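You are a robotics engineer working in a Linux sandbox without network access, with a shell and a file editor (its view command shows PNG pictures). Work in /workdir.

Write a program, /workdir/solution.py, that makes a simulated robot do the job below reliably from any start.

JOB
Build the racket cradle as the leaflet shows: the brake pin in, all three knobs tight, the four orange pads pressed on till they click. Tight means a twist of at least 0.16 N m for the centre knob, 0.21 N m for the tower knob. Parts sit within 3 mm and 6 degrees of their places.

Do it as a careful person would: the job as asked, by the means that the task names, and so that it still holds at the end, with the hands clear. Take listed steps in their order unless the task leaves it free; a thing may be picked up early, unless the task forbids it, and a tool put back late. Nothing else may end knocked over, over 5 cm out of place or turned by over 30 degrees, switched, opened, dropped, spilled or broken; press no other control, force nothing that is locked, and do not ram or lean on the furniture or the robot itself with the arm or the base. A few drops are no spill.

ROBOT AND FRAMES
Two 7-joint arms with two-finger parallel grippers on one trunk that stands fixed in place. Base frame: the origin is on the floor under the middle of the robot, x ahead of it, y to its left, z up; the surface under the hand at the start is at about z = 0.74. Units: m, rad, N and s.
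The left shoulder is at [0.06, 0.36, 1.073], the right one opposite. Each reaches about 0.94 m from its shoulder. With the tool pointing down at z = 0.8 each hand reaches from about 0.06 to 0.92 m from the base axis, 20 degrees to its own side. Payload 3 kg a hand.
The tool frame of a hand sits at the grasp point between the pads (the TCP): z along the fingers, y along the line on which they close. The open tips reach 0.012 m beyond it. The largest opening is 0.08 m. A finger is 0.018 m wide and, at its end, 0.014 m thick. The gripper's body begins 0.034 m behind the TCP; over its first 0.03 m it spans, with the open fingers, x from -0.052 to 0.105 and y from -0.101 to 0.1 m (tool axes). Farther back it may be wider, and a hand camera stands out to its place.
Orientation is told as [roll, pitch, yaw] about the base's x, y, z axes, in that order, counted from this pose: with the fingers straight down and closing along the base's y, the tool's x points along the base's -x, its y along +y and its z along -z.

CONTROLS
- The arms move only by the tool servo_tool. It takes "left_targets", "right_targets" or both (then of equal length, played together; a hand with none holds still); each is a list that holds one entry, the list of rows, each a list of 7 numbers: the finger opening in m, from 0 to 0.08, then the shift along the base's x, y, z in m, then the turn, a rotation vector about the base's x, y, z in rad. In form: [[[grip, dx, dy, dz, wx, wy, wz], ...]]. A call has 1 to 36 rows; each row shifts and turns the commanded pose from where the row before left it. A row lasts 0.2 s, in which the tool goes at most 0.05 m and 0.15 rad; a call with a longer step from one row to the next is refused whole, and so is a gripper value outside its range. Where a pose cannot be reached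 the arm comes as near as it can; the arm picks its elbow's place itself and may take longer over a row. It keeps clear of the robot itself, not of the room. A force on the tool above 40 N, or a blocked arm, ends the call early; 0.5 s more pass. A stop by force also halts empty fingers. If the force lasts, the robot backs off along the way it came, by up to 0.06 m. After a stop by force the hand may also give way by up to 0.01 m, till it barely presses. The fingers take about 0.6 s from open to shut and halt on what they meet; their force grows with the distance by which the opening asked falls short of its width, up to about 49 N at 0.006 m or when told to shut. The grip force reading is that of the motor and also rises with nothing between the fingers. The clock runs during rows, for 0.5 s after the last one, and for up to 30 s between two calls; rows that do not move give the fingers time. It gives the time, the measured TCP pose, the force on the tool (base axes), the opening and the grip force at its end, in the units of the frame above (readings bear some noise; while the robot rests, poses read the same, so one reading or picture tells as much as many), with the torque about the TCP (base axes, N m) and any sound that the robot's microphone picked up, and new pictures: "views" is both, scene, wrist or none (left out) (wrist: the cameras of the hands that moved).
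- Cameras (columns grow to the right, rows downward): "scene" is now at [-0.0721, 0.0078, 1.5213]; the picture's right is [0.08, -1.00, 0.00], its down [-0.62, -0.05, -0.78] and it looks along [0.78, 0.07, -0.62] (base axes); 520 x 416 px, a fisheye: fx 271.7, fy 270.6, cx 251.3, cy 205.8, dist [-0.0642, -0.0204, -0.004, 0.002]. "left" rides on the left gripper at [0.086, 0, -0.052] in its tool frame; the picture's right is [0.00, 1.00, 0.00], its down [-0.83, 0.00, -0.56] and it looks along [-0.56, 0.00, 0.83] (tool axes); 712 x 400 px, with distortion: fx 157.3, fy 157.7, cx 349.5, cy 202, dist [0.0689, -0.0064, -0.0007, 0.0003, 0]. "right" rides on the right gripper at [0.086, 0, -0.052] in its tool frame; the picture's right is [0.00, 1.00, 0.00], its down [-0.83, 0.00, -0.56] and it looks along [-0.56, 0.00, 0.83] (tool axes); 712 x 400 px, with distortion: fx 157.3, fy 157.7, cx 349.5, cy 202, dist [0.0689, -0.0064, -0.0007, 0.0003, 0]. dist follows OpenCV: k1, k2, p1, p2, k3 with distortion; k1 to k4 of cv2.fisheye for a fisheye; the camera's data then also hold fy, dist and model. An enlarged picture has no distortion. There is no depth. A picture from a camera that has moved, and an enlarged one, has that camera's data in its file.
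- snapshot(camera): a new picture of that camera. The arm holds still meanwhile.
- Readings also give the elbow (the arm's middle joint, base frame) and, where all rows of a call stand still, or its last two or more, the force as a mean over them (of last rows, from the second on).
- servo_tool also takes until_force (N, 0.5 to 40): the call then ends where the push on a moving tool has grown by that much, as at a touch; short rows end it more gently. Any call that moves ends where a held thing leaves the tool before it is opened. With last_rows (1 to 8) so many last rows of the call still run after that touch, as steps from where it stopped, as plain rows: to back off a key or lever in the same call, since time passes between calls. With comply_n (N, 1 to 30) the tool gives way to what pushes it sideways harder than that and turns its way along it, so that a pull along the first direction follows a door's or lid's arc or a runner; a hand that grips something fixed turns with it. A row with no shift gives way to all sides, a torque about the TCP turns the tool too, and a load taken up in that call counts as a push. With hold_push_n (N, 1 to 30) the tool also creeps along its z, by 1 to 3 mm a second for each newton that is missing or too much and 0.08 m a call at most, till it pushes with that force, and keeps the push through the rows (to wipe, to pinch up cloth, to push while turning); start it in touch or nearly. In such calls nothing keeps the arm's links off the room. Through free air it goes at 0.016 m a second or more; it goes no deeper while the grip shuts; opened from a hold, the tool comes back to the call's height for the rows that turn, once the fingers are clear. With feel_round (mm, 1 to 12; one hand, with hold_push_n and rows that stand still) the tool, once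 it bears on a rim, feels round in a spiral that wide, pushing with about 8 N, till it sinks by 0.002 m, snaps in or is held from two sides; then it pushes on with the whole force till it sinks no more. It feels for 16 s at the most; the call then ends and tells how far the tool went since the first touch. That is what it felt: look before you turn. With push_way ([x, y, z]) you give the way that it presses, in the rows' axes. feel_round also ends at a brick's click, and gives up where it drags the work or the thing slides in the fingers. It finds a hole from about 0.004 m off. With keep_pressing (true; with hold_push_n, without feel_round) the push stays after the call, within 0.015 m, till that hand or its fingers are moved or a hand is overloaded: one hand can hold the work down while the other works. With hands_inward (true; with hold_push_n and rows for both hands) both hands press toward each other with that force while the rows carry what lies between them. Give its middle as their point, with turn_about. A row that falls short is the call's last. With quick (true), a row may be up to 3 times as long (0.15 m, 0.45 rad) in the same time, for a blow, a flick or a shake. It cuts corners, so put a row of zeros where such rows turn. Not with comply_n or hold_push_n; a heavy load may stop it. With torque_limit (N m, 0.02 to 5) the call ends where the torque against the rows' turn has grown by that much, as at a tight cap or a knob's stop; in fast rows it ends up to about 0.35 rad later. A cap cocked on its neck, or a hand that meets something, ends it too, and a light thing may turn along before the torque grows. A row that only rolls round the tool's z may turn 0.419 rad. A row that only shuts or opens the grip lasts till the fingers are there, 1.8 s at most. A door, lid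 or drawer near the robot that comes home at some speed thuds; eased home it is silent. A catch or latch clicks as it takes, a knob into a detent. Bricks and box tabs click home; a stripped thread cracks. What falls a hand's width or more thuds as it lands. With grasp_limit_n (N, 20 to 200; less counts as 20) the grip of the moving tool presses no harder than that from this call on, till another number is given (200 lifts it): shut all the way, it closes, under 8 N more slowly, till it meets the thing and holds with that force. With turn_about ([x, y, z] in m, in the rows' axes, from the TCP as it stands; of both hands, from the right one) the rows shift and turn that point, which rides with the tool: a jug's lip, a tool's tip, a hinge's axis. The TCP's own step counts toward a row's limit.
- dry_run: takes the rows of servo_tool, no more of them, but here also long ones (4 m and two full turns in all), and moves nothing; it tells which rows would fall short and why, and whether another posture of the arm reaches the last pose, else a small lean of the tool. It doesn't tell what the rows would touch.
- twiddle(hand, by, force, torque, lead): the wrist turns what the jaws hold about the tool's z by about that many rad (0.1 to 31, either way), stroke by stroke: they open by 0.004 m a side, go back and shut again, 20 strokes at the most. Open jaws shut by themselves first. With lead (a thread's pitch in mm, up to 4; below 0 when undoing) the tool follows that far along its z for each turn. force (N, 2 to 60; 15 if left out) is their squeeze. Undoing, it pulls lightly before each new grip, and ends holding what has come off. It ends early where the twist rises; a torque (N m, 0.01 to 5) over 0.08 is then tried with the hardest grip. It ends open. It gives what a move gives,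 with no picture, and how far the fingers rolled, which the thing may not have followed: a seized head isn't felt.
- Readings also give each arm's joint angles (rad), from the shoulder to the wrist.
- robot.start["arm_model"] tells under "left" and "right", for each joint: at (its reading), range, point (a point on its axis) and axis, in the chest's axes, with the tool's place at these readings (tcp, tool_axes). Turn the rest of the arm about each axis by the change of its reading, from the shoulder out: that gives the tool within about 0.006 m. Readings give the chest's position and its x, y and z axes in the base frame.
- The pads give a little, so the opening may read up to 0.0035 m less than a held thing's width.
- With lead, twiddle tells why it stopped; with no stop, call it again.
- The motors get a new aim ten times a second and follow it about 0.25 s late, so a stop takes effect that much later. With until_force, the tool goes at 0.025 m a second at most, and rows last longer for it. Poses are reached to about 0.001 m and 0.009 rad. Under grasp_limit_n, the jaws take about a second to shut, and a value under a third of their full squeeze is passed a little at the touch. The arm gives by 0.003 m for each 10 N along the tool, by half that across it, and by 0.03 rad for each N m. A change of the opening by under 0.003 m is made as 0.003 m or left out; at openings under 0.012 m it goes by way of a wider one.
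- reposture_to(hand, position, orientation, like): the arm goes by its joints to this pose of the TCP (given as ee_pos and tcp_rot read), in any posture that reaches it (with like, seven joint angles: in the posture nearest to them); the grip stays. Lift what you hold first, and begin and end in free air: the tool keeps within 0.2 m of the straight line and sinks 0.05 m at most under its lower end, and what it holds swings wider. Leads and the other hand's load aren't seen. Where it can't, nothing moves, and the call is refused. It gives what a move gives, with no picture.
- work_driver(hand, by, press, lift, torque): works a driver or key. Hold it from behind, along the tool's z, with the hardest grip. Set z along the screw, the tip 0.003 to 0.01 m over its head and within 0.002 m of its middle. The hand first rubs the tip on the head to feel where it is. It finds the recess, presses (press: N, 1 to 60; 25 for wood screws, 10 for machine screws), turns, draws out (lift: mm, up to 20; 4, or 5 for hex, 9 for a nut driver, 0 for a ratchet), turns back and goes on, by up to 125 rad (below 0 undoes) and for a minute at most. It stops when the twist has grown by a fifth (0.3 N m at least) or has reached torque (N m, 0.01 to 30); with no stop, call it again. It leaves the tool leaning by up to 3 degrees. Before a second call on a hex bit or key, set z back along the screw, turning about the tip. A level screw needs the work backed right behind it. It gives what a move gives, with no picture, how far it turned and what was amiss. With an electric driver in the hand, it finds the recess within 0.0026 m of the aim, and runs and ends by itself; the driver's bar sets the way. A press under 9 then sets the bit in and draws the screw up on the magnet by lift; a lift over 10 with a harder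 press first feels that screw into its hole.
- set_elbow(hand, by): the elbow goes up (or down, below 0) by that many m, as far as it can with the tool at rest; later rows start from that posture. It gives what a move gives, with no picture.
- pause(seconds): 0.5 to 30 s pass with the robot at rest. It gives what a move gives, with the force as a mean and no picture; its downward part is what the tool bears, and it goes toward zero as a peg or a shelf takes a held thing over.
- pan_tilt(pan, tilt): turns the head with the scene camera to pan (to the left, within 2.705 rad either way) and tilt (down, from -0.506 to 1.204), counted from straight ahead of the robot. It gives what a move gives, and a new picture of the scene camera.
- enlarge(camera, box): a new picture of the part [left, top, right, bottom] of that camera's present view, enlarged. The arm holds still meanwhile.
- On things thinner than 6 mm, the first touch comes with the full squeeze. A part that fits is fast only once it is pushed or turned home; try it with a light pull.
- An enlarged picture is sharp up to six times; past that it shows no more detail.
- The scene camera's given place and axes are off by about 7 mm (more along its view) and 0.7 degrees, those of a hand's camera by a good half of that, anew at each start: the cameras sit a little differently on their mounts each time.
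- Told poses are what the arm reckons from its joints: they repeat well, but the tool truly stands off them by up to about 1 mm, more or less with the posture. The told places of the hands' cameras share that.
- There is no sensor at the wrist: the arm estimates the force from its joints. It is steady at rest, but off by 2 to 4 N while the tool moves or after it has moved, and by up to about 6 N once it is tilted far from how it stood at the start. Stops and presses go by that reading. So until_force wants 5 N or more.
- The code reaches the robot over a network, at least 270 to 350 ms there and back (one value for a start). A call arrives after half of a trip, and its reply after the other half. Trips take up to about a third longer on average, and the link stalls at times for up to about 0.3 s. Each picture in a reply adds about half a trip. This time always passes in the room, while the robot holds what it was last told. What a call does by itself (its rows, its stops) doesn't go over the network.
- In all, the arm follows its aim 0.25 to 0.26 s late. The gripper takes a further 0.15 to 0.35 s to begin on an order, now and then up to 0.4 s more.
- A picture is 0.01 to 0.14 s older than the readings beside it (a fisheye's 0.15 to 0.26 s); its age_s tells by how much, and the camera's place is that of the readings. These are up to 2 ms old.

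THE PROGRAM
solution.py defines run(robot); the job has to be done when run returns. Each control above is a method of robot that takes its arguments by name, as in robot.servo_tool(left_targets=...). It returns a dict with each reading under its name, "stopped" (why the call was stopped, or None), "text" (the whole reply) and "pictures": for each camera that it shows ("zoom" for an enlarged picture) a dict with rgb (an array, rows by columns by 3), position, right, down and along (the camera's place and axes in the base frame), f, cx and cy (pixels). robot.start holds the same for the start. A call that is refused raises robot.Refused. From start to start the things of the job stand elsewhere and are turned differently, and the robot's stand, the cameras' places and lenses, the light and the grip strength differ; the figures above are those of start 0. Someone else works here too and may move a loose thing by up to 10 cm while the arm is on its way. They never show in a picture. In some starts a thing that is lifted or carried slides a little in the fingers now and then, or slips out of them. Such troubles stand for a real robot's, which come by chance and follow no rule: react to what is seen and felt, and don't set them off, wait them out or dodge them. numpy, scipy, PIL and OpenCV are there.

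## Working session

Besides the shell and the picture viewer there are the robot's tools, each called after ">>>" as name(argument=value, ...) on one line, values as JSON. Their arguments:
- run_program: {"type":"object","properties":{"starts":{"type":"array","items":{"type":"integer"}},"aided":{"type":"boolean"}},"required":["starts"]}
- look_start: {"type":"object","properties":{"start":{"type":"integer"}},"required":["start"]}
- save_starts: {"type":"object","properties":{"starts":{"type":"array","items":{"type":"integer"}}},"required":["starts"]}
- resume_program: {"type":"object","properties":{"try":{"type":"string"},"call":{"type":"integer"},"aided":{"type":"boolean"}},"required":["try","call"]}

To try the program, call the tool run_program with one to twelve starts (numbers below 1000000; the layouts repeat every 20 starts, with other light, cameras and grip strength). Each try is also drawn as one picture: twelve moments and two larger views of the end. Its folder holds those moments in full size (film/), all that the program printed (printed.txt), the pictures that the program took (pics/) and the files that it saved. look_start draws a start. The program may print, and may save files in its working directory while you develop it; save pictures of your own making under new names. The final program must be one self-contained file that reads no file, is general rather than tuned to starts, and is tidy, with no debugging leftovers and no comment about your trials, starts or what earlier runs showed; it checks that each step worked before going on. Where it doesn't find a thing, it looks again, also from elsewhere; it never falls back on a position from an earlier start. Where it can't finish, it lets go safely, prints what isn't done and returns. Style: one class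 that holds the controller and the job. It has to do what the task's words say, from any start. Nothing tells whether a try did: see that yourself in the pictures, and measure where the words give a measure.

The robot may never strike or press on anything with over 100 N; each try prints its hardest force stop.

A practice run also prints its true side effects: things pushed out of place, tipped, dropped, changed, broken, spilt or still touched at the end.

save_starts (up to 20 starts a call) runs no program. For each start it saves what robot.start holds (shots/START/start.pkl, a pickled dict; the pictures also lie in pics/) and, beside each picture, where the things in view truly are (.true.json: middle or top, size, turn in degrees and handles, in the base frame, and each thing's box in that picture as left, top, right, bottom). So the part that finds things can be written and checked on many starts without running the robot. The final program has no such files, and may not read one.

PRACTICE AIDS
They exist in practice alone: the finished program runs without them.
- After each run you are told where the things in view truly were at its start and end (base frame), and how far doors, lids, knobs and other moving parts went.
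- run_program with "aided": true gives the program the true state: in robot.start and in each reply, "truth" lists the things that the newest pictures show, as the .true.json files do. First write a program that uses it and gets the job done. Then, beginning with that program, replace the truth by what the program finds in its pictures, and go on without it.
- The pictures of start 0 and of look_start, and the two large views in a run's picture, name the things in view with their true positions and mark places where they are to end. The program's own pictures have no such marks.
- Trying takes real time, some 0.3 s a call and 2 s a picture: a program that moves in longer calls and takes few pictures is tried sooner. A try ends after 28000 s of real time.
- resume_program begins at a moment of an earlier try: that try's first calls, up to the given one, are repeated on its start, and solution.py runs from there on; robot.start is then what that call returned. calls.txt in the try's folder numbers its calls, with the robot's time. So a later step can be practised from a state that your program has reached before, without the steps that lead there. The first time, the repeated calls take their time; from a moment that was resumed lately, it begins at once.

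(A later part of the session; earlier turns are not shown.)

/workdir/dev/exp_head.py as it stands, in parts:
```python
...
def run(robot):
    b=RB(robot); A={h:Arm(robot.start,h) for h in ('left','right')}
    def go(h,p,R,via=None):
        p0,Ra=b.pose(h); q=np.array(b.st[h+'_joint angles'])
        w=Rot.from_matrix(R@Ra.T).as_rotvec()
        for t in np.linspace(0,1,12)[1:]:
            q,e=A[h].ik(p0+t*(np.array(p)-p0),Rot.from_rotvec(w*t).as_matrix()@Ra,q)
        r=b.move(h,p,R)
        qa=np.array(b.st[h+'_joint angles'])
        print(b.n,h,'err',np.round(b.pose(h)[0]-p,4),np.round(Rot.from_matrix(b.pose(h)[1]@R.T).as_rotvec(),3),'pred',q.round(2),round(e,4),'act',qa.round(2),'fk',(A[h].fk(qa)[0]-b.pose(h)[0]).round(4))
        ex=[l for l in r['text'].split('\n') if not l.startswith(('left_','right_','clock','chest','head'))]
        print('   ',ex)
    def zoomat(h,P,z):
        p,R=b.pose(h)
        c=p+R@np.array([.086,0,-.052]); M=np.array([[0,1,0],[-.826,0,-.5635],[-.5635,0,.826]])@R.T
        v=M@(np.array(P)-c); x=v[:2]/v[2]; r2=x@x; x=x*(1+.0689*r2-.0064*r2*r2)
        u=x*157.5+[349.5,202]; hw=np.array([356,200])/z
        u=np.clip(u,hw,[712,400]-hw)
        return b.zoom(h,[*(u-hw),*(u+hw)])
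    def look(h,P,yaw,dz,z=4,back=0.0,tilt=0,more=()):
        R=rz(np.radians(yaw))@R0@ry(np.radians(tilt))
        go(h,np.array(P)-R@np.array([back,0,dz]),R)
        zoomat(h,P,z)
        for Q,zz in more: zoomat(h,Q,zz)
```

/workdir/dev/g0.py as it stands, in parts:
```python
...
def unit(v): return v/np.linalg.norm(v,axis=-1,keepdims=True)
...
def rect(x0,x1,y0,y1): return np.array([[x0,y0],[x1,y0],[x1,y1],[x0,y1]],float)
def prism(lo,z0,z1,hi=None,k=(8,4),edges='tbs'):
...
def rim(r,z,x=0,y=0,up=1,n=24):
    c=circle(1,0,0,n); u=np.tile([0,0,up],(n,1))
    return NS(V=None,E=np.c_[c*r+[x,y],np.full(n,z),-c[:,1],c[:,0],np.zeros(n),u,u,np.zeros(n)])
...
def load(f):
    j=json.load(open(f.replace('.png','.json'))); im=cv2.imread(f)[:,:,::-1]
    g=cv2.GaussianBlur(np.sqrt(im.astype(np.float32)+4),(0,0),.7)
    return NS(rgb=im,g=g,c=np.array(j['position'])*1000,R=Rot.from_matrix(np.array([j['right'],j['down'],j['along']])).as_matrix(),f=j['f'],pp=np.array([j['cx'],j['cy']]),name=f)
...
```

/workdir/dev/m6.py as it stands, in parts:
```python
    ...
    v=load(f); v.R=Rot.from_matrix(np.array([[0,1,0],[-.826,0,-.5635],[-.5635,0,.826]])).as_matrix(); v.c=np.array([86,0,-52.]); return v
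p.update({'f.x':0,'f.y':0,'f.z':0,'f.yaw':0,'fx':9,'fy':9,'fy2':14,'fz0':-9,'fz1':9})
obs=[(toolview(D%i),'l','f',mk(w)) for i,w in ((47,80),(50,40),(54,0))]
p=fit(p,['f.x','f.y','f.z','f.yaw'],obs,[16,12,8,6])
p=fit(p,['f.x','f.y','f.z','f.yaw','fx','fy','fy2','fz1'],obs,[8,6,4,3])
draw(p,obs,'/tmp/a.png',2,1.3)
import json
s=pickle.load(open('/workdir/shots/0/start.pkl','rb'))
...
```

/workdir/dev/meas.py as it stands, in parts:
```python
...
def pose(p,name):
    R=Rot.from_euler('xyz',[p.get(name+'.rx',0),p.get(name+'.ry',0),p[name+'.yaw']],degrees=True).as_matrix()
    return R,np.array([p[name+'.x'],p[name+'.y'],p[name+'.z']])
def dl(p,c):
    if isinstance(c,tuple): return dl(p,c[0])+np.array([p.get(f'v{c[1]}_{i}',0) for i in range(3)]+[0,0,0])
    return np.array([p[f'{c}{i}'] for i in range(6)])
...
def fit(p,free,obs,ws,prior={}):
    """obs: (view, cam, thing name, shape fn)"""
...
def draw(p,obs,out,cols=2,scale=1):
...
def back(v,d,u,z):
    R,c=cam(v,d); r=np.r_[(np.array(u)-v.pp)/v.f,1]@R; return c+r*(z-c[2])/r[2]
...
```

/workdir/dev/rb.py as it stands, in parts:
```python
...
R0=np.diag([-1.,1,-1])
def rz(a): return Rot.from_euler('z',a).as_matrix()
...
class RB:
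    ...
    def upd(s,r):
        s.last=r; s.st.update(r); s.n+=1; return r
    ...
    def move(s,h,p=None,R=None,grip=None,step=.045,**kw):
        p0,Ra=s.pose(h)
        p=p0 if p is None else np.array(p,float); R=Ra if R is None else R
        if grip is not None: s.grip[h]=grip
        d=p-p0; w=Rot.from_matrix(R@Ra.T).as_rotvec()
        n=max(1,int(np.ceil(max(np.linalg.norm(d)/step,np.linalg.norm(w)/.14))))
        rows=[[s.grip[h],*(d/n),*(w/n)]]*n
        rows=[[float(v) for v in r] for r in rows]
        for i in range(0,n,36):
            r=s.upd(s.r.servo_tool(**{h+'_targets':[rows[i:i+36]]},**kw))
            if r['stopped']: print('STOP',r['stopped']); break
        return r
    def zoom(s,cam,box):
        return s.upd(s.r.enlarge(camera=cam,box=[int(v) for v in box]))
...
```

View /tmp/a.png

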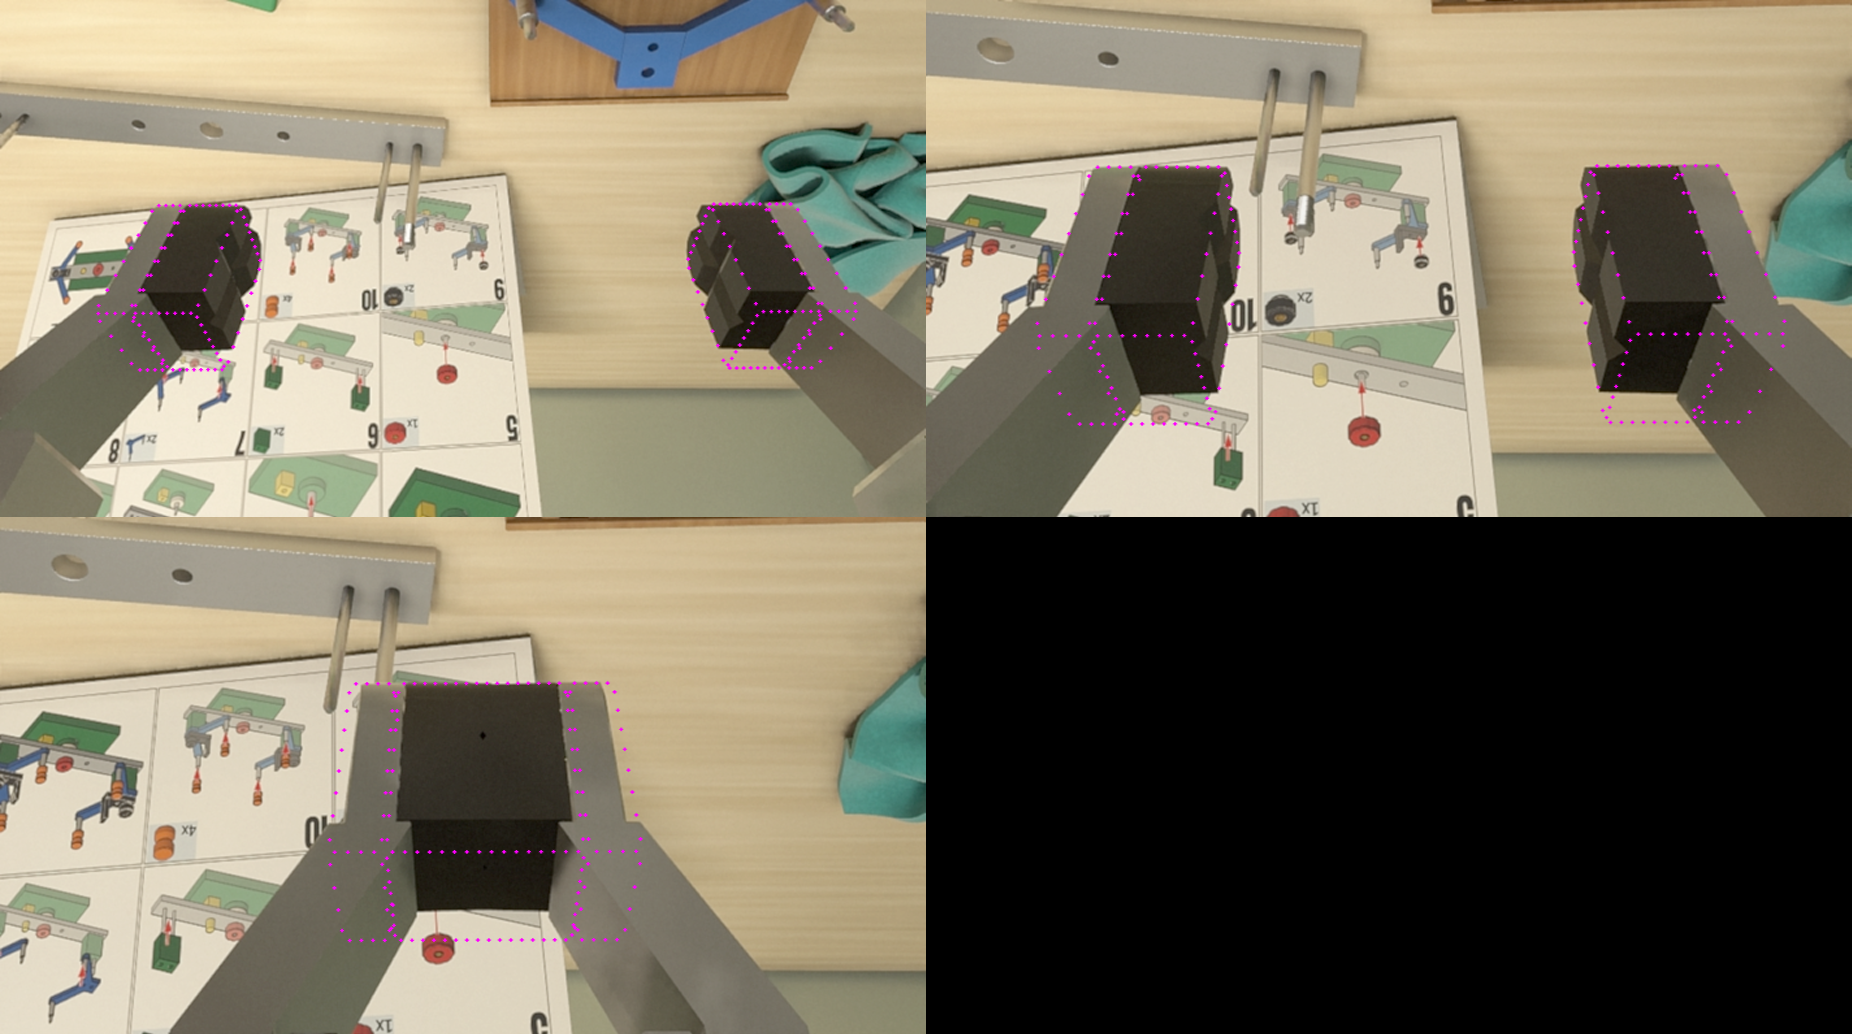

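View /tmp/b.png

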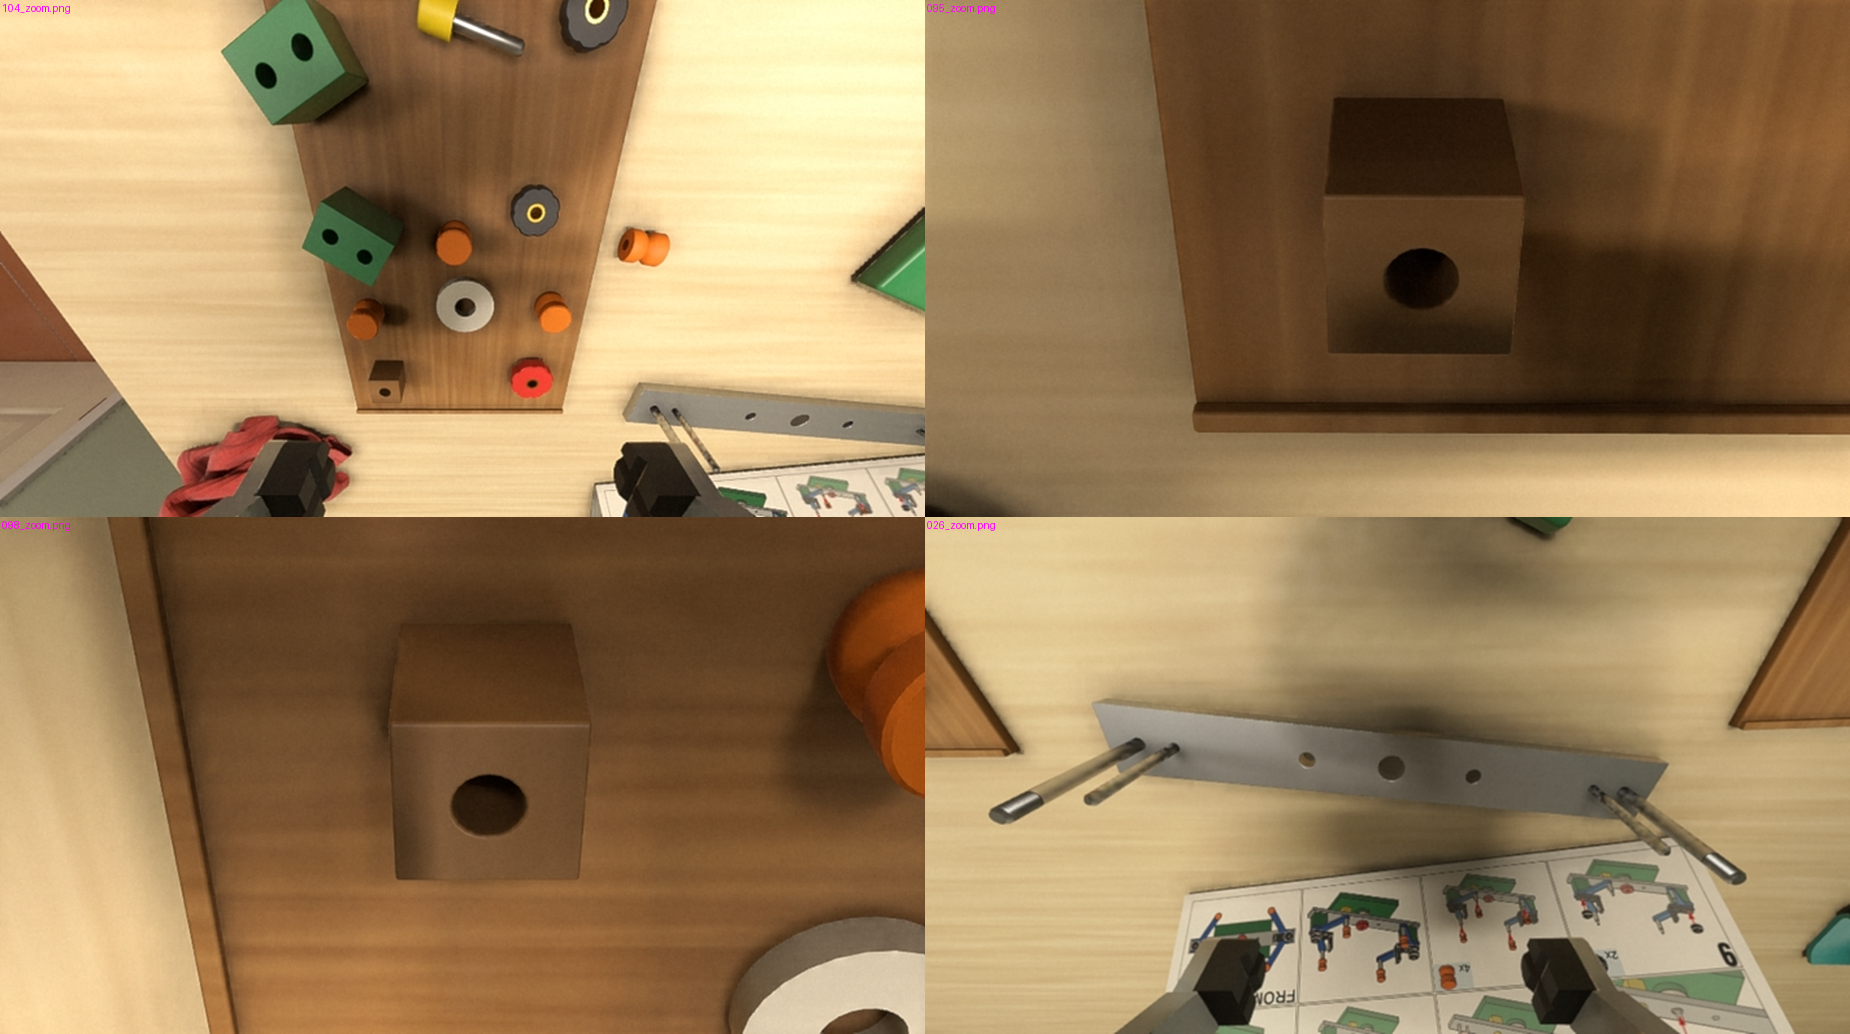

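```bash
cd /workdir/dev; sed -i "s/'fz0':-9,'fz1':9/'fz0':-6,'fz1':9/; s/^import json/raise SystemExit/; s/\['f.x','f.y','f.z','f.yaw','fx','fy','fy2','fz1'\]/['f.x','f.y','f.yaw','fx','fy','fy2','fz1','fz0']/; s/p=fit(p,\['f.x','f.y','f.z','f.yaw'\]/p=fit(p,['f.x','f.y','fz0','f.yaw']/" m6.py; python3 m6.py; cat > m7.py <<'EOF'
from meas import *
import pickle,glob
p=pickle.load(open('/tmp/p1.pkl','rb')); p.update(r0=-2.87,r1=4.33,r2=4.93,r3=0,r4=-1,r5=-5.7)
F=sorted(glob.glob('/workdir/runs/005_start0/pics/*zoom.png'))
V=[load(f) for f in F[:41]]
def mk(t):
    def tray(p):
        L,W=p[t+'L'],p[t+'W']
        S=[prism(rect(-L,L,-W,W),0,8,k=(40,1),edges='t')]+[prism(rect(s*(L-p['rw']/2)-p['rw']/2,s*(L-p['rw']/2)+p['rw']/2,-W,W),8,p['rz'],k=(20,1),edges='t') for s in (-1,1)]
        if t=='R': S+=[prism(rect(p['hx']-p['hs'],p['hx']+p['hs'],p['hy']-p['hs'],p['hy']+p['hs']),8,p['hz']),rim(p['hr'],p['hz'],p['hx'],p['hy'])]
        return S
    return tray
p.update({'R.x':480,'R.y':-255,'R.z':740,'R.yaw':0,'RL':155,'RW':90,'rw':5,'rz':12,'hx':122,'hy':-65,'hs':12,'hz':38,'hr':4.7})
for u in ((357,412),(563,412)): print(back(V[40],dl(p,'r'),np.array(u)/1.3,752))
v=load('/workdir/runs/003_start0/pics/051_zoom.png'); print(back(v,dl(p,'r'),(300,68),752),back(v,dl(p,'r'),(300,80),752))
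v=V[0]; print('left tray',back(v,dl(p,'l'),(110,20),752))
v=load('/workdir/runs/004_start0/pics/047_zoom.png'); print([back(v,dl(p,'l'),np.array(u)/1.3,752).round(1) for u in((491,104),(788,98))])
print('leaflet foot',[back(v,dl(p,'l'),np.array(u)/1.3,740).round(1) for u in((54,219),(507,175))])
tr=mk('R'); obs=[(V[i],('r',i),'R',tr) for i in range(17,41)]
p=fit(p,'R.x R.y R.yaw RL RW hx hy hz'.split(),obs,[20,14,10,8])
p=fit(p,'R.x R.y R.yaw RL RW hx hy hz hs hr rw rz'.split(),obs,[8,6,4,3])
draw(p,[obs[i] for i in (23,21,13,4)],'/tmp/b.png')
# leaflet from scene picture
v=load('/workdir/runs/002_start0/pics/001_zoom.png'); z=np.zeros(6)
print('scene foot',[back(v,z,u,740).round(0) for u in((45,460),(495,434))])
a,b=[back(v,z,u,740) for u in((45,460),(495,434))]; t=unit(b-a)
for foot,u in ((a,(17,128)),(b,(487,107))):
    r=np.r_[(np.array(u)-v.pp)/v.f,1]@v.R; s=((foot-v.c)@t)/(r@t); print('top?',(v.c+s*r).round(0))
r1,r2=[np.r_[(np.array(u)-v.pp)/v.f,1]@v.R for u in ((17,128),(487,107))]
for zt in (950,975,1000,1025):
    A=v.c+r1*(zt-v.c[2])/r1[2];B=v.c+r2*(zt-v.c[2])/r2[2]; print(zt,A.round(0),B.round(0),np.linalg.norm(A-B).round(0),np.linalg.norm(a-b).round(0))
EOF
python3 m7.py
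```

```text
median 1.309 480
{'f.x': -0.22, 'f.y': 0.01, 'fz0': -6.38, 'f.yaw': 0.11}
median 0.382 426
{'f.x': 0.59, 'f.y': 0.08, 'f.yaw': 0.08, 'fx': 8.7, 'fy': 8.26, 'fy2': 14.14, 'fz1': 8.41, 'fz0': -6.77}
[ 651.44353323 -362.03302524  752.        ]
[ 653.73662148 -152.0902297   752.        ]
[ 330.89898582 -266.17176734  752.        ] [ 334.1193509  -266.38274781  752.        ]
left tray [320.9469467  305.02316432 752.        ]
[array([638.1, 314.8, 752. ]), array([632.4, 533.9, 752. ])]
leaflet foot [array([793.1, -88.8, 740. ]), array([731.6, 331.3, 740. ])]
median 1.642 627
{'R.x': 482.74, 'R.y': -253.45, 'R.yaw': -0.39, 'RL': 153.01, 'RW': 88.61, 'hx': 118.91, 'hy': -65.9, 'hz': 38.25}
median 0.56 564
{'R.x': 482.3, 'R.y': -252.75, 'R.yaw': -0.78, 'RL': 154.49, 'RW': 88.8, 'hx': 120.17, 'hy': -65.31, 'hz': 37.75, 'hs': 12.99, 'hr': 5.05, 'rw': 6.49, 'rz': 11.29}
scene foot [array([734., 325., 740.]), array([805., -88., 740.])]
top? [ 871.  349. 1006.]
top? [958. -61. 999.]
950 [974. 386. 950.] [1056.  -68.  950.] 461.0 419.0
975 [928. 369. 975.] [1007.  -65.  975.] 441.0 419.0
1000 [ 882.  353. 1000.] [ 957.  -61. 1000.] 421.0 419.0
1025 [ 836.  336. 1025.] [ 908.  -58. 1025.] 401.0 419.0
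```

View /tmp/b.png

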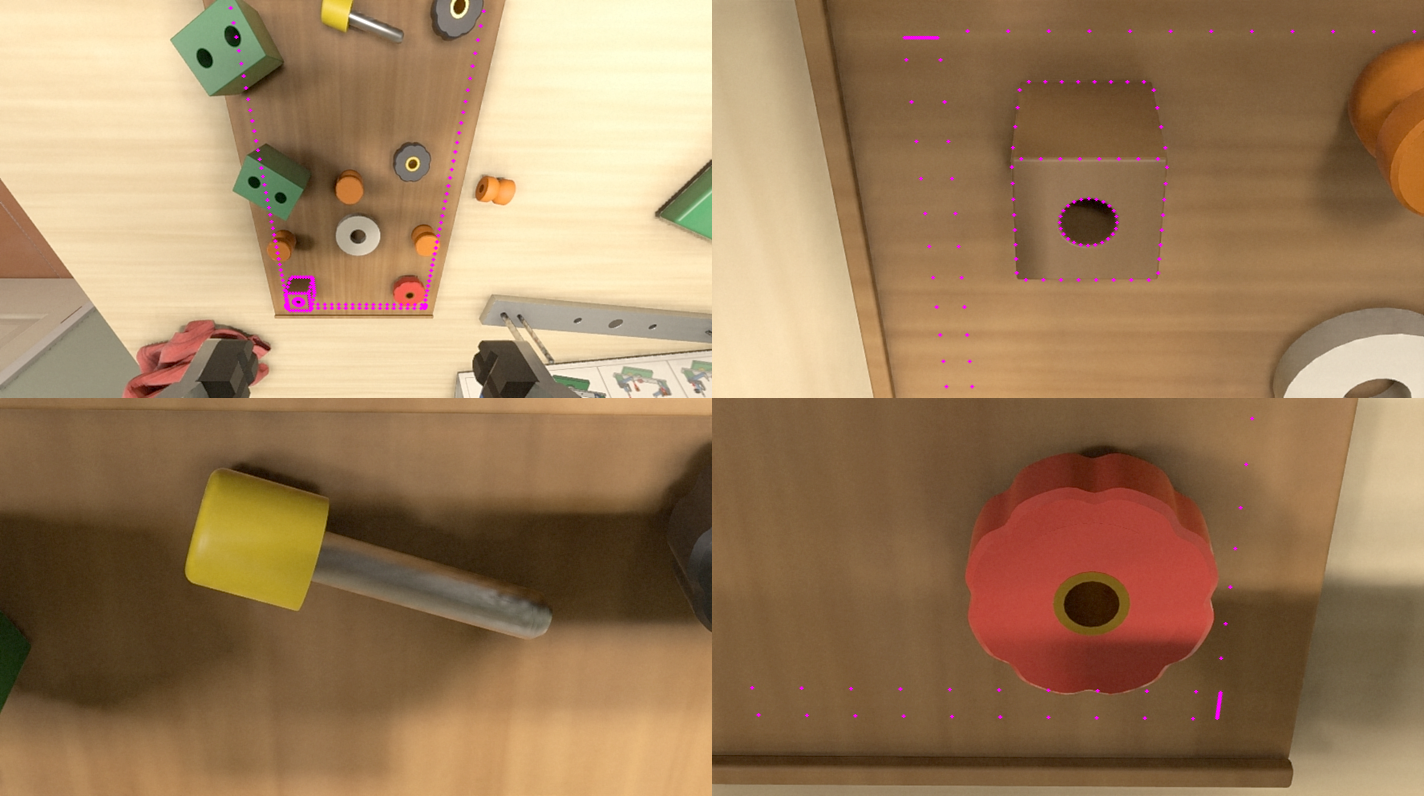

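```bash
cd /workdir
cp dev/exp_head.py solution.py; cat >> dev/exp_head.py <<'EOF'
    def say(tag,r,h):
        ex=[l for l in r['text'].split('\n') if not l.startswith(('left','right','clock','chest','head'))]
        print(b.n,tag,r.get('clock'),r.get(h+'_ee_pos'),r.get(h+'_tcp_rot'),'F',r.get(h+'_force'),'T',r.get(h+'_torque'),'w',r.get(h+'_gripper_width'),r.get(h+'_grip_force'),r['stopped'],ex)
    def rows(h,L,tag='',**kw):
        r=b.upd(robot.servo_tool(**{h+'_targets':[[[float(v) for v in x] for x in L]]},**kw)); b.grip[h]=L[-1][0]; say(tag,r,h); return r
    def mv(h,p,R=None,tag='',**kw):
        r=b.move(h,p,R,**kw); say(tag,r,h); return r
    def fine(h,p,R):
        for i in range(2): mv(h,p,R,'fine')
    def grip(h,g,**kw): return rows(h,[[g,0,0,0,0,0,0]],'grip',**kw)
    def Y(a): return rz(np.radians(a))@R0
    def truth(h,*names):
        r=robot.snapshot(camera='scene'); b.n+=1
        for t in r['truth']:
            if any(n in t['name'] for n in names): print('   ',{k:v for k,v in t.items() if k not in('size','box')})
EOF
cp dev/exp_head.py solution.py; cat >> solution.py <<'EOF'
    h='right'
    mv(h,[.53,-.251,.83],Y(60),'start')
    for i in range(2): rows(h,[[.08,0,0,0,0,0,0]],'zero')
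    for d in (.0003,.0003,.0003,.0003,-.0005,-.0005,.001,.001,-.002): rows(h,[[.08,d,0,0,0,0,0]],'dx %g'%d)
    for d in (.003,.003,.003,-.005,-.005): rows(h,[[.08,0,0,0,d,0,0]],'wx %g'%d)
    grip(h,.06)
    fine(h,[.5296,-.251,.80],Y(60))
    r=b.zoom(h,[230,150,470,290]); c=r['pictures']['zoom']; p,R=b.pose(h); print('mount',(c['position']-p)@R,c['along']@R)
    mv(h,[.5296,-.251,.7615],Y(60),'down',until_force=8)
    grip(h,0); zoomat(h,b.pose(h)[0],4)
    mv(h,[.53,-.251,.85],None,'up')
    mv(h,[.4368,.1515,.85],Y(60)); fine(h,[.4368,.1515,.84],Y(60))
    r=zoomat(h,[.4368,.1515,.82],4); c=r['pictures']['zoom']; p,R=b.pose(h); print('mount',(c['position']-p)@R,c['along']@R)
    mv(h,[.4368,.1515,.786],Y(60),'insert',until_force=8)
    grip(h,.06); mv(h,b.pose(h)[0]+[0,0,.1]); truth(h,'ring','base')
    mv(h,[.45,-.3,.95],Y(0))
    h='left'
    mv(h,[.6,.15,.95],Y(-60)); mv(h,[.6646,.0986,.85],Y(-96.3)); fine(h,[.6646,.0986,.80],Y(-96.3))
    mv(h,[.6646,.0986,.7535],Y(-96.3),'down',until_force=8)
    grip(h,0); r=zoomat(h,b.pose(h)[0],3); c=r['pictures']['zoom']; p,R=b.pose(h); print('mount',(c['position']-p)@R,c['along']@R)
    mv(h,[.6646,.0986,.85],None,'up'); say('pause',b.upd(robot.pause(seconds=1)),h)
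    mv(h,[.4374,.1511,.85],Y(-19.8),step=.03); fine(h,[.4374,.1511,.84],Y(-19.8)); zoomat(h,b.pose(h)[0],3)
    mv(h,[.4374,.1511,.795],Y(-19.8),'insert',until_force=8)
    grip(h,.06); mv(h,b.pose(h)[0]+[0,0,.12]);zoomat(h,[.4374,.1511,.8],2); mv(h,[.42,.45,1.0],Y(0)); truth(h,'ring','base','bar')
    h='right'
    mv(h,[.6015,-.1896,.83],Y(0)); fine(h,[.6015,-.1896,.80],Y(0)); mv(h,[.6015,-.1896,.764],Y(0),'down',until_force=8)
    grip(h,0); mv(h,[.6015,-.1896,.93]); mv(h,[.4368,.1515,.93],Y(60)); fine(h,[.4368,.1515,.845],Y(60)); zoomat(h,b.pose(h)[0],4)
    mv(h,[.4368,.1515,.81],Y(60),'insert',until_force=6)
    r=b.upd(robot.twiddle(hand=h,by=20,lead=1.25,torque=.25)); say('twiddle',r,h); zoomat(h,b.pose(h)[0],4); truth(h,'knob','bar','base')
EOF
```

```text
(no output)
```

>>> run_program(starts=[0], aided=true)

```text
start 0: the program ran to its end; ended at 158 s after 67 calls; force stops 0; side effects: none; picture: runs/006_start0/film.png
truly, at the start (base frame, m): cradle base middle [0.436, 0.152, 0.78], turned 160.0 degrees; thrust ring middle [0.53, -0.251, 0.752], turned -79.0 degrees; turntable bar middle [0.664, 0.099, 0.79], turned -96.0 degrees; brake pin middle [0.364, -0.248, 0.757], turned -17.0 degrees; tower block middle [0.382, -0.336, 0.773], turned 118.0 degrees; shoulder arm middle [0.57, 0.423, 0.776], turned 2.0 degrees; head support middle [0.353, 0.478, 0.775], turned 69.0 degrees; tower block middle [0.468, -0.322, 0.773], turned 57.0 degrees; shoulder arm middle [0.455, 0.419, 0.776], turned 2.0 degrees; head support middle [0.36, 0.365, 0.775], turned -88.0 degrees; centre knob middle [0.602, -0.19, 0.757], turned 90.0 degrees; tower knob middle [0.455, -0.205, 0.757], turned 90.0 degrees; shoulder pad middle [0.482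, -0.12, 0.752], turned -9.0 degrees; shoulder pad middle [0.531, -0.182, 0.761], turned -109.0 degrees; tower knob middle [0.357, -0.187, 0.757], turned 65.0 degrees; shoulder pad middle [0.538, -0.33, 0.761], turned 127.0 degrees
truly, at the end (base frame, m): cradle base middle [0.436, 0.152, 0.78], turned 160.0 degrees; thrust ring middle [0.436, 0.152, 0.784], turned -83.0 degrees; turntable bar middle [0.436, 0.152, 0.839], turned -20.0 degrees; brake pin middle [0.361, -0.247, 0.757], turned -17.0 degrees; tower block middle [0.382, -0.336, 0.773], turned 118.0 degrees; shoulder arm middle [0.57, 0.423, 0.776], turned 2.0 degrees; head support middle [0.353, 0.478, 0.775], turned 69.0 degrees; tower block middle [0.468, -0.322, 0.773], turned 57.0 degrees; shoulder arm middle [0.455, 0.419, 0.776], turned 2.0 degrees; head support middle [0.36, 0.365, 0.775], turned -88.0 degrees; centre knob middle [0.436, 0.152, 0.815], turned -148.0 degrees; tower knob middle [0.455, -0.205, 0.757], turned 90.0 degrees; shoulder pad middle [0.482, -0.12, 0.752], turned -9.0 degrees; shoulder pad middle [0.531, -0.182, 0.761], turned -109.0 degrees; tower knob middle [0.357, -0.187, 0.757], turned 65.0 degrees; shoulder pad middle [0.538, -0.33, 0.761], turned 127.0 degrees
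39], 'yaw': -20.0, 'tilt': 0, 'foot_top_z': [0.789, 0.889]}
54  74.0 [0.6019, -0.189, 0.8297] [-0.002, 0.005, 0.0] F [-1.2, -0.3, 1.3] T [-0.07, -0.23, 0.09] w 0.0602 0.1 None []
55 fine 75.2 [0.6011, -0.1904, 0.8003] [0.0, -0.007, 0.0] F [0.7, -0.6, -0.1] T [0.06, 0.16, 0.18] w 0.0602 0.0 None []
56 fine 76.2 [0.6014, -0.1893, 0.8003] [0.0, 0.002, 0.0] F [0.0, -0.2, -0.5] T [-0.01, 0.04, 0.16] w 0.0602 0.0 None []
57 down 78.4 [0.6018, -0.1892, 0.764] [0.0, 0.002, 0.0] F [0.2, -0.7, 0.8] T [0.1, 0.14, 0.21] w 0.0602 0.1 None []
58 grip 80.4 [0.6017, -0.1893, 0.7636] [0.0, 0.002, 0.0] F [0.1, -0.7, 0.7] T [-0.02, 0.07, 0.19] w 0.037 48.0 None []
59  82.0 [0.6015, -0.1902, 0.9298] [-0.002, 0.004, 0.0] F [0.7, -1.0, -1.4] T [0.03, 0.09, 0.13] w 0.037 49.4 None []
60  84.6 [0.4374, 0.1523, 0.9303] [0.0, -0.004, 1.047] F [-0.1, -0.9, -0.6] T [0.0, -0.11, 0.13] w 0.0367 47.1 None []
61 fine 85.8 [0.4359, 0.1515, 0.8447] [0.002, -0.005, 1.045] F [-2.1, -1.3, -0.3] T [0.18, -0.2, 0.07] w 0.0367 47.5 None []
62 fine 86.8 [0.4374, 0.1516, 0.8444] [-0.003, 0.004, 1.046] F [-0.7, -1.6, -1.1] T [0.08, -0.14, -0.03] w 0.0367 47.8 None []
STOP stopped in row 1 (right hand): the force on the tool changed by as much as was asked; the commanded pose now lies on the row's line, as far along as the tool got
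64 insert 88.8 [0.4376, 0.1512, 0.8346] [-0.003, 0.004, 1.046] F [0.1, -1.1, 0.4] T [0.1, 0.09, 0.16] w 0.0367 47.0 stopped in row 1 (right hand): the force on the tool changed by as much as was asked; the commanded pose now lies on the row's line, as far along as the tool got ["stopped in row 1 (right hand): the force on the tool changed by as much as was asked; the commanded pose now lies on the row's line, as far along as the tool got"]
65 twiddle 157.4 [0.4352, 0.1524, 0.8326] [0.003, 0.009, -1.407] F [-0.2, -0.5, -0.6] T [0.07, -0.01, 0.04] w 0.0566 0.0 None ['fingers rolled: 18.151', 'strokes: 7']
    {'name': 'cradle base', 'centre': [0.436, 0.152, 0.78], 'yaw': 160.0, 'tilt': 0, 'foot_top_z': [0.74, 0.819]}
    {'name': 'turntable bar', 'centre': [0.436, 0.152, 0.839], 'yaw': -20.0, 'tilt': 0, 'foot_top_z': [0.789, 0.889]}
    {'name': 'centre knob', 'centre': [0.436, 0.152, 0.815], 'yaw': -148.0, 'tilt': 0, 'foot_top_z': [0.806, 0.824]}
    {'name': 'tower knob', 'centre': [0.455, -0.205, 0.757], 'yaw': 90.0, 'tilt': 0, 'foot_top_z': [0.748, 0.766]}
    {'name': 'tower knob', 'centre': [0.357, -0.187, 0.757], 'yaw': 65.0, 'tilt': 0, 'foot_top_z': [0.748, 0.766]}
```

```bash
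cd /workdir; cut -c1-420 runs/006_start0/printed.txt
```

```text
1 start 2.3 [0.53, -0.2513, 0.8294] [0.0, -0.002, 1.051] F [-0.8, -0.5, 0.9] T [0.12, 0.07, 0.17] w 0.0801 0.1 None []
2 zero 3.3 [0.5304, -0.2511, 0.8296] [0.0, 0.0, 1.046] F [-0.9, -0.6, -0.2] T [0.07, -0.09, 0.14] w 0.0801 0.2 None []
3 zero 4.3 [0.5304, -0.2511, 0.8296] [0.0, 0.0, 1.046] F [-0.9, -0.6, -0.3] T [0.08, -0.09, 0.15] w 0.0801 0.1 None []
4 dx 0.0003 5.3 [0.5304, -0.2511, 0.8296] [0.0, 0.0, 1.046] F [-0.9, -0.7, -0.3] T [0.09, -0.09, 0.15] w 0.0801 0.1 None []
5 dx 0.0003 6.3 [0.5312, -0.2509, 0.8293] [0.0, 0.0, 1.046] F [-0.9, -1.2, 0.2] T [0.05, -0.12, 0.14] w 0.0801 0.2 None []
6 dx 0.0003 7.3 [0.5313, -0.2509, 0.8294] [0.0, 0.0, 1.046] F [-0.9, -1.2, 0.1] T [0.06, -0.11, 0.14] w 0.0801 0.1 None []
7 dx 0.0003 8.3 [0.5313, -0.2509, 0.8294] [0.0, 0.0, 1.046] F [-1.0, -1.2, 0.2] T [0.05, -0.12, 0.13] w 0.0801 0.0 None []
8 dx -0.0005 9.3 [0.5313, -0.2509, 0.8294] [0.0, 0.0, 1.046] F [-0.9, -1.2, 0.2] T [0.05, -0.12, 0.13] w 0.0801 0.1 None []
9 dx -0.0005 10.3 [0.5313, -0.2509, 0.8294] [0.0, 0.0, 1.046] F [-0.9, -1.2, 0.1] T [0.05, -0.12, 0.13] w 0.0801 0.0 None []
10 dx 0.001 11.3 [0.5313, -0.2509, 0.8294] [0.0, 0.0, 1.046] F [-1.0, -1.2, 0.1] T [0.06, -0.12, 0.13] w 0.0801 0.0 None []
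11 dx 0.001 12.3 [0.5324, -0.2508, 0.8294] [0.0, 0.0, 1.046] F [-1.3, -0.5, -0.9] T [-0.03, -0.17, 0.15] w 0.0801 0.1 None []
12 dx -0.002 13.3 [0.5308, -0.251, 0.8295] [0.0, 0.0, 1.046] F [-1.1, -0.8, -1.3] T [0.05, -0.12, 0.13] w 0.0801 0.0 None []
13 wx 0.003 14.3 [0.5308, -0.251, 0.8295] [0.0, 0.0, 1.046] F [-1.0, -0.7, -1.3] T [0.05, -0.11, 0.12] w 0.0801 0.0 None []
14 wx 0.003 15.3 [0.5308, -0.251, 0.8295] [0.0, 0.0, 1.046] F [-1.0, -0.8, -1.2] T [0.05, -0.11, 0.12] w 0.0801 0.0 None []
15 wx 0.003 16.3 [0.5308, -0.2511, 0.8295] [0.005, -0.007, 1.046] F [-1.2, -1.4, -0.9] T [0.14, -0.07, 0.08] w 0.0801 0.1 None []
16 wx -0.005 17.3 [0.5307, -0.2512, 0.8294] [0.0, 0.0, 1.046] F [0.0, -1.6, -0.8] T [0.15, 0.09, 0.1] w 0.0801 0.2 None []
17 wx -0.005 18.3 [0.5308, -0.251, 0.8295] [0.0, 0.0, 1.046] F [0.0, -1.7, -0.6] T [0.16, 0.09, 0.09] w 0.0801 0.0 None []
18 grip 19.7 [0.5308, -0.251, 0.8295] [0.0, 0.0, 1.046] F [-0.1, -1.6, -0.7] T [0.15, 0.08, 0.09] w 0.0599 0.0 None []
19 fine 20.7 [0.5291, -0.251, 0.8002] [0.0, 0.0, 1.046] F [-0.1, -2.2, 0.3] T [0.06, 0.06, 0.22] w 0.0599 0.0 None []
20 fine 21.7 [0.53, -0.2512, 0.8001] [0.0, 0.0, 1.046] F [-0.3, -1.6, 0.2] T [0.04, 0.0, 0.18] w 0.0599 0.1 None []
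mount [ 8.62556715e-02  9.56044945e-05 -5.24000000e-02] [-0.56259541 -0.00256408  0.8268    ]
22 down 24.5 [0.5298, -0.2513, 0.7613] [0.0, 0.0, 1.046] F [-0.5, -1.4, -1.1] T [0.05, 0.08, 0.28] w 0.0599 0.0 None []
23 grip 26.4 [0.5298, -0.2512, 0.7615] [0.0, 0.0, 1.053] F [-0.1, -1.1, -0.9] T [-0.03, 0.09, 0.33] w 0.0437 49.2 None []
25 up 28.0 [0.5304, -0.2512, 0.8493] [0.0, 0.0, 1.053] F [0.0, -2.0, -2.0] T [0.17, 0.17, 0.19] w 0.0437 48.4 None []
26  30.8 [0.4359, 0.1521, 0.8513] [-0.001, 0.0, 1.053] F [-0.4, -0.9, -1.3] T [0.0, -0.05, 0.13] w 0.0437 48.5 None []
27 fine 31.8 [0.4369, 0.1512, 0.8402] [0.0, 0.0, 1.044] F [-1.1, -0.6, 0.3] T [-0.03, 0.0, 0.17] w 0.0437 49.0 None []
28 fine 32.8 [0.4369, 0.1516, 0.8398] [0.0, 0.0, 1.044] F [-0.6, -0.8, 0.1] T [0.01, -0.08, 0.18] w 0.0437 49.0 None []
mount [ 0.08637035  0.00031914 -0.0524    ] [-0.56200049 -0.00259703  0.8272    ]
STOP stopped in row 2 (right hand): the force on the tool changed by as much as was asked; the commanded pose now lies on the row's line, as far along as the tool got
30 insert 36.3 [0.4359, 0.1523, 0.7939] [0.0, 0.0, 1.044] F [-1.6, -1.3, 0.4] T [-0.01, -0.03, 0.27] w 0.0431 46.9 stopped in row 2 (right hand): the force on the tool changed by as much as was asked; the commanded pose now lies on the row's line, as far along as the tool got ["stopped in row 2 (right hand): the force on the tool changed by as much as was asked; the commanded pose now lies on the row's line, as far a
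31 grip 37.7 [0.4382, 0.1506, 0.7939] [-0.002, 0.0, 1.044] F [2.9, -1.8, -1.2] T [0.05, 0.15, 0.1] w 0.0599 0.0 None []
32  39.1 [0.4362, 0.1509, 0.8941] [0.0, 0.0, 1.044] F [-0.4, -3.4, -1.5] T [0.38, 0.03, 0.02] w 0.0602 0.1 None []
    {'name': 'cradle base', 'centre': [0.436, 0.152, 0.78], 'yaw': 160.0, 'tilt': 0, 'foot_top_z': [0.74, 0.819]}
    {'name': 'thrust ring', 'centre': [0.436, 0.152, 0.784], 'yaw': -83.0, 'tilt': 0, 'foot_top_z': [0.78, 0.789]}
34  42.7 [0.4504, -0.2996, 0.9502] [0.004, 0.002, 0.0] F [-0.6, -1.4, -1.3] T [0.12, 0.06, 0.05] w 0.0602 0.0 None []
35  45.1 [0.5993, 0.1499, 0.9501] [0.004, 0.002, -1.047] F [0.2, 0.6, -0.3] T [0.01, -0.04, 0.09] w 0.0801 0.0 None []
36  46.9 [0.6649, 0.0987, 0.8505] [-0.007, -0.004, -1.684] F [1.1, 1.6, 0.4] T [-0.19, 0.04, 0.0] w 0.0801 0.1 None []
37 fine 48.1 [0.6648, 0.0987, 0.8] [0.004, 0.002, -1.674] F [1.3, 0.8, 2.2] T [0.01, -0.06, -0.04] w 0.0801 0.0 None []
38 fine 49.1 [0.6647, 0.0988, 0.7999] [0.003, 0.0, -1.683] F [1.6, 0.8, 1.5] T [-0.03, 0.0, -0.06] w 0.0801 0.2 None []
39 down 51.7 [0.6644, 0.098, 0.7532] [-0.004, -0.002, -1.682] F [0.4, 0.9, 2.8] T [-0.16, -0.12, 0.12] w 0.0801 0.1 None []
40 grip 53.8 [0.6641, 0.0981, 0.7533] [-0.005, -0.002, -1.681] F [-1.4, 1.0, 4.3] T [0.09, -0.18, 0.08] w 0.0448 49.6 None []
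mount [ 0.08575738  0.00100786 -0.0513773 ] [-0.5623199   0.00184741  0.82702739]
42 up 55.8 [0.6653, 0.0988, 0.8502] [-0.005, -0.002, -1.683] F [0.5, 1.0, -5.5] T [-0.02, -0.11, -0.03] w 0.0448 48.9 None []
43 pause 57.6 [0.6653, 0.0989, 0.85] [-0.005, -0.002, -1.683] F [0.8, 1.0, -5.5] T [-0.02, -0.09, -0.02] w 0.0448 49.2 None []
44  60.4 [0.4366, 0.1512, 0.8497] [0.002, -0.002, -0.351] F [0.3, 0.4, -5.3] T [0.07, -0.22, 0.02] w 0.0448 48.9 None []
45 fine 61.4 [0.4377, 0.1509, 0.8409] [0.0, -0.002, -0.342] F [-0.9, 0.2, -5.3] T [0.04, -0.09, 0.06] w 0.0448 49.1 None []
46 fine 62.4 [0.4377, 0.1511, 0.8394] [-0.002, 0.007, -0.342] F [-1.2, 0.4, -5.2] T [-0.09, -0.28, 0.14] w 0.0448 48.9 None []
STOP stopped in row 1 (left hand): the force on the tool changed by as much as was asked; the commanded pose now lies on the row's line, as far along as the tool got
48 insert 65.6 [0.4375, 0.1512, 0.8023] [0.002, 0.0, -0.342] F [0.2, -0.4, -3.9] T [-0.01, -0.07, 0.04] w 0.0448 49.2 stopped in row 1 (left hand): the force on the tool changed by as much as was asked; the commanded pose now lies on the row's line, as far along as the tool got ["stopped in row 1 (left hand): the force on the tool changed by as much as was asked; the commanded pose now lies on the row's line, as far 
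49 grip 67.0 [0.4377, 0.1511, 0.8025] [0.002, 0.0, -0.342] F [0.4, -0.4, 1.0] T [0.0, -0.08, 0.02] w 0.0599 0.0 None []
50  68.4 [0.4369, 0.151, 0.9217] [0.002, -0.002, -0.342] F [1.0, 1.4, -0.1] T [-0.06, -0.07, -0.01] w 0.0599 0.0 None []
52  71.8 [0.4218, 0.4491, 1.001] [-0.003, 0.002, -0.003] F [0.1, 0.5, 0.1] T [-0.1, -0.03, 0.11] w 0.0599 0.1 None []
    {'name': 'cradle base', 'centre': [0.436, 0.152, 0.78], 'yaw': 160.0, 'tilt': 0, 'foot_top_z': [0.74, 0.819]}
    {'name': 'thrust ring', 'centre': [0.436, 0.152, 0.784], 'yaw': -83.0, 'tilt': 0, 'foot_top_z': [0.78, 0.789]}
    {'name': 'turntable bar', 'centre': [0.436, 0.152, 0.839], 'yaw': -20.0, 'tilt': 0, 'foot_top_z': [0.789, 0.889]}
54  74.0 [0.6019, -0.189, 0.8297] [-0.002, 0.005, 0.0] F [-1.2, -0.3, 1.3] T [-0.07, -0.23, 0.09] w 0.0602 0.1 None []
55 fine 75.2 [0.6011, -0.1904, 0.8003] [0.0, -0.007, 0.0] F [0.7, -0.6, -0.1] T [0.06, 0.16, 0.18] w 0.0602 0.0 None []
56 fine 76.2 [0.6014, -0.1893, 0.8003] [0.0, 0.002, 0.0] F [0.0, -0.2, -0.5] T [-0.01, 0.04, 0.16] w 0.0602 0.0 None []
57 down 78.4 [0.6018, -0.1892, 0.764] [0.0, 0.002, 0.0] F [0.2, -0.7, 0.8] T [0.1, 0.14, 0.21] w 0.0602 0.1 None []
58 grip 80.4 [0.6017, -0.1893, 0.7636] [0.0, 0.002, 0.0] F [0.1, -0.7, 0.7] T [-0.02, 0.07, 0.19] w 0.037 48.0 None []
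59  82.0 [0.6015, -0.1902, 0.9298] [-0.002, 0.004, 0.0] F [0.7, -1.0, -1.4] T [0.03, 0.09, 0.13] w 0.037 49.4 None []
60  84.6 [0.4374, 0.1523, 0.9303] [0.0, -0.004, 1.047] F [-0.1, -0.9, -0.6] T [0.0, -0.11, 0.13] w 0.0367 47.1 None []
61 fine 85.8 [0.4359, 0.1515, 0.8447] [0.002, -0.005, 1.045] F [-2.1, -1.3, -0.3] T [0.18, -0.2, 0.07] w 0.0367 47.5 None []
62 fine 86.8 [0.4374, 0.1516, 0.8444] [-0.003, 0.004, 1.046] F [-0.7, -1.6, -1.1] T [0.08, -0.14, -0.03] w 0.0367 47.8 None []
STOP stopped in row 1 (right hand): the force on the tool changed by as much as was asked; the commanded pose now lies on the row's line, as far along as the tool got
64 insert 88.8 [0.4376, 0.1512, 0.8346] [-0.003, 0.004, 1.046] F [0.1, -1.1, 0.4] T [0.1, 0.09, 0.16] w 0.0367 47.0 stopped in row 1 (right hand): the force on the tool changed by as much as was asked; the commanded pose now lies on the row's line, as far along as the tool got ["stopped in row 1 (right hand): the force on the tool changed by as much as was asked; the commanded pose now lies on the row's line, as far 
65 twiddle 157.4 [0.4352, 0.1524, 0.8326] [0.003, 0.009, -1.407] F [-0.2, -0.5, -0.6] T [0.07, -0.01, 0.04] w 0.0566 0.0 None ['fingers rolled: 18.151', 'strokes: 7']
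    {'name': 'cradle base', 'centre': [0.436, 0.152, 0.78], 'yaw': 160.0, 'tilt': 0, 'foot_top_z': [0.74, 0.819]}
    {'name': 'turntable bar', 'centre': [0.436, 0.152, 0.839], 'yaw': -20.0, 'tilt': 0, 'foot_top_z': [0.789, 0.889]}
    {'name': 'centre knob', 'centre': [0.436, 0.152, 0.815], 'yaw': -148.0, 'tilt': 0, 'foot_top_z': [0.806, 0.824]}
    {'name': 'tower knob', 'centre': [0.455, -0.205, 0.757], 'yaw': 90.0, 'tilt': 0, 'foot_top_z': [0.748, 0.766]}
    {'name': 'tower knob', 'centre': [0.357, -0.187, 0.757], 'yaw': 65.0, 'tilt': 0, 'foot_top_z': [0.748, 0.766]}
```

```bash
cd /workdir
sed -i "s/b=RB(robot); A={h:Arm(robot.start,h) for h in ('left','right')}/import pickle; S0=pickle.load(open('\/workdir\/shots\/0\/start.pkl','rb')); b=RB(robot); A={h:Arm(S0,h) for h in ('left','right')}/; s/r\['stopped'\],ex)/bool(r['stopped']),[e[:150] for e in ex])/" dev/exp_head.py; sed -i "s/if r\['stopped'\]: print('STOP',r\['stopped'\]); break/if r['stopped']: break/" dev/rb.py; tail -4 runs/006_start0/calls.txt
cp dev/exp_head.py solution.py; cat >> solution.py <<'EOF'
    h='right'
    print(robot.start.keys())
    b.grip[h]=.056
    rows(h,[[.046,0.0015,-0.001,-.01,0,0,0]])
    truth(h,'centre')
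    grip(h,0)
    for i in range(2):
        rows(h,[[0,0,0,0,0,0,.4]]*3,'ccw'); truth(h,'centre')
    grip(h,.046); rows(h,[[.046,0,0,0,0,0,.4]]*4,'back'); grip(h,0)
    for i in range(2):
        rows(h,[[0,0,0,0,0,0,-.4]]*5,'cw',torque_limit=.15); truth(h,'centre')
    for i in range(2):
        r=b.upd(robot.twiddle(hand=h,by=25,lead=1.5,torque=.25)); say('twiddle',r,h); truth(h,'centre','bar','base')
        if 'strokes' in r and 'twist' in r['text']: break
    zoomat(h,b.pose(h)[0],4)
EOF
```

```text
64 88.8 s servo_tool
65 157.4 s twiddle
66 157.7 s enlarge
67 158.1 s snapshot
```

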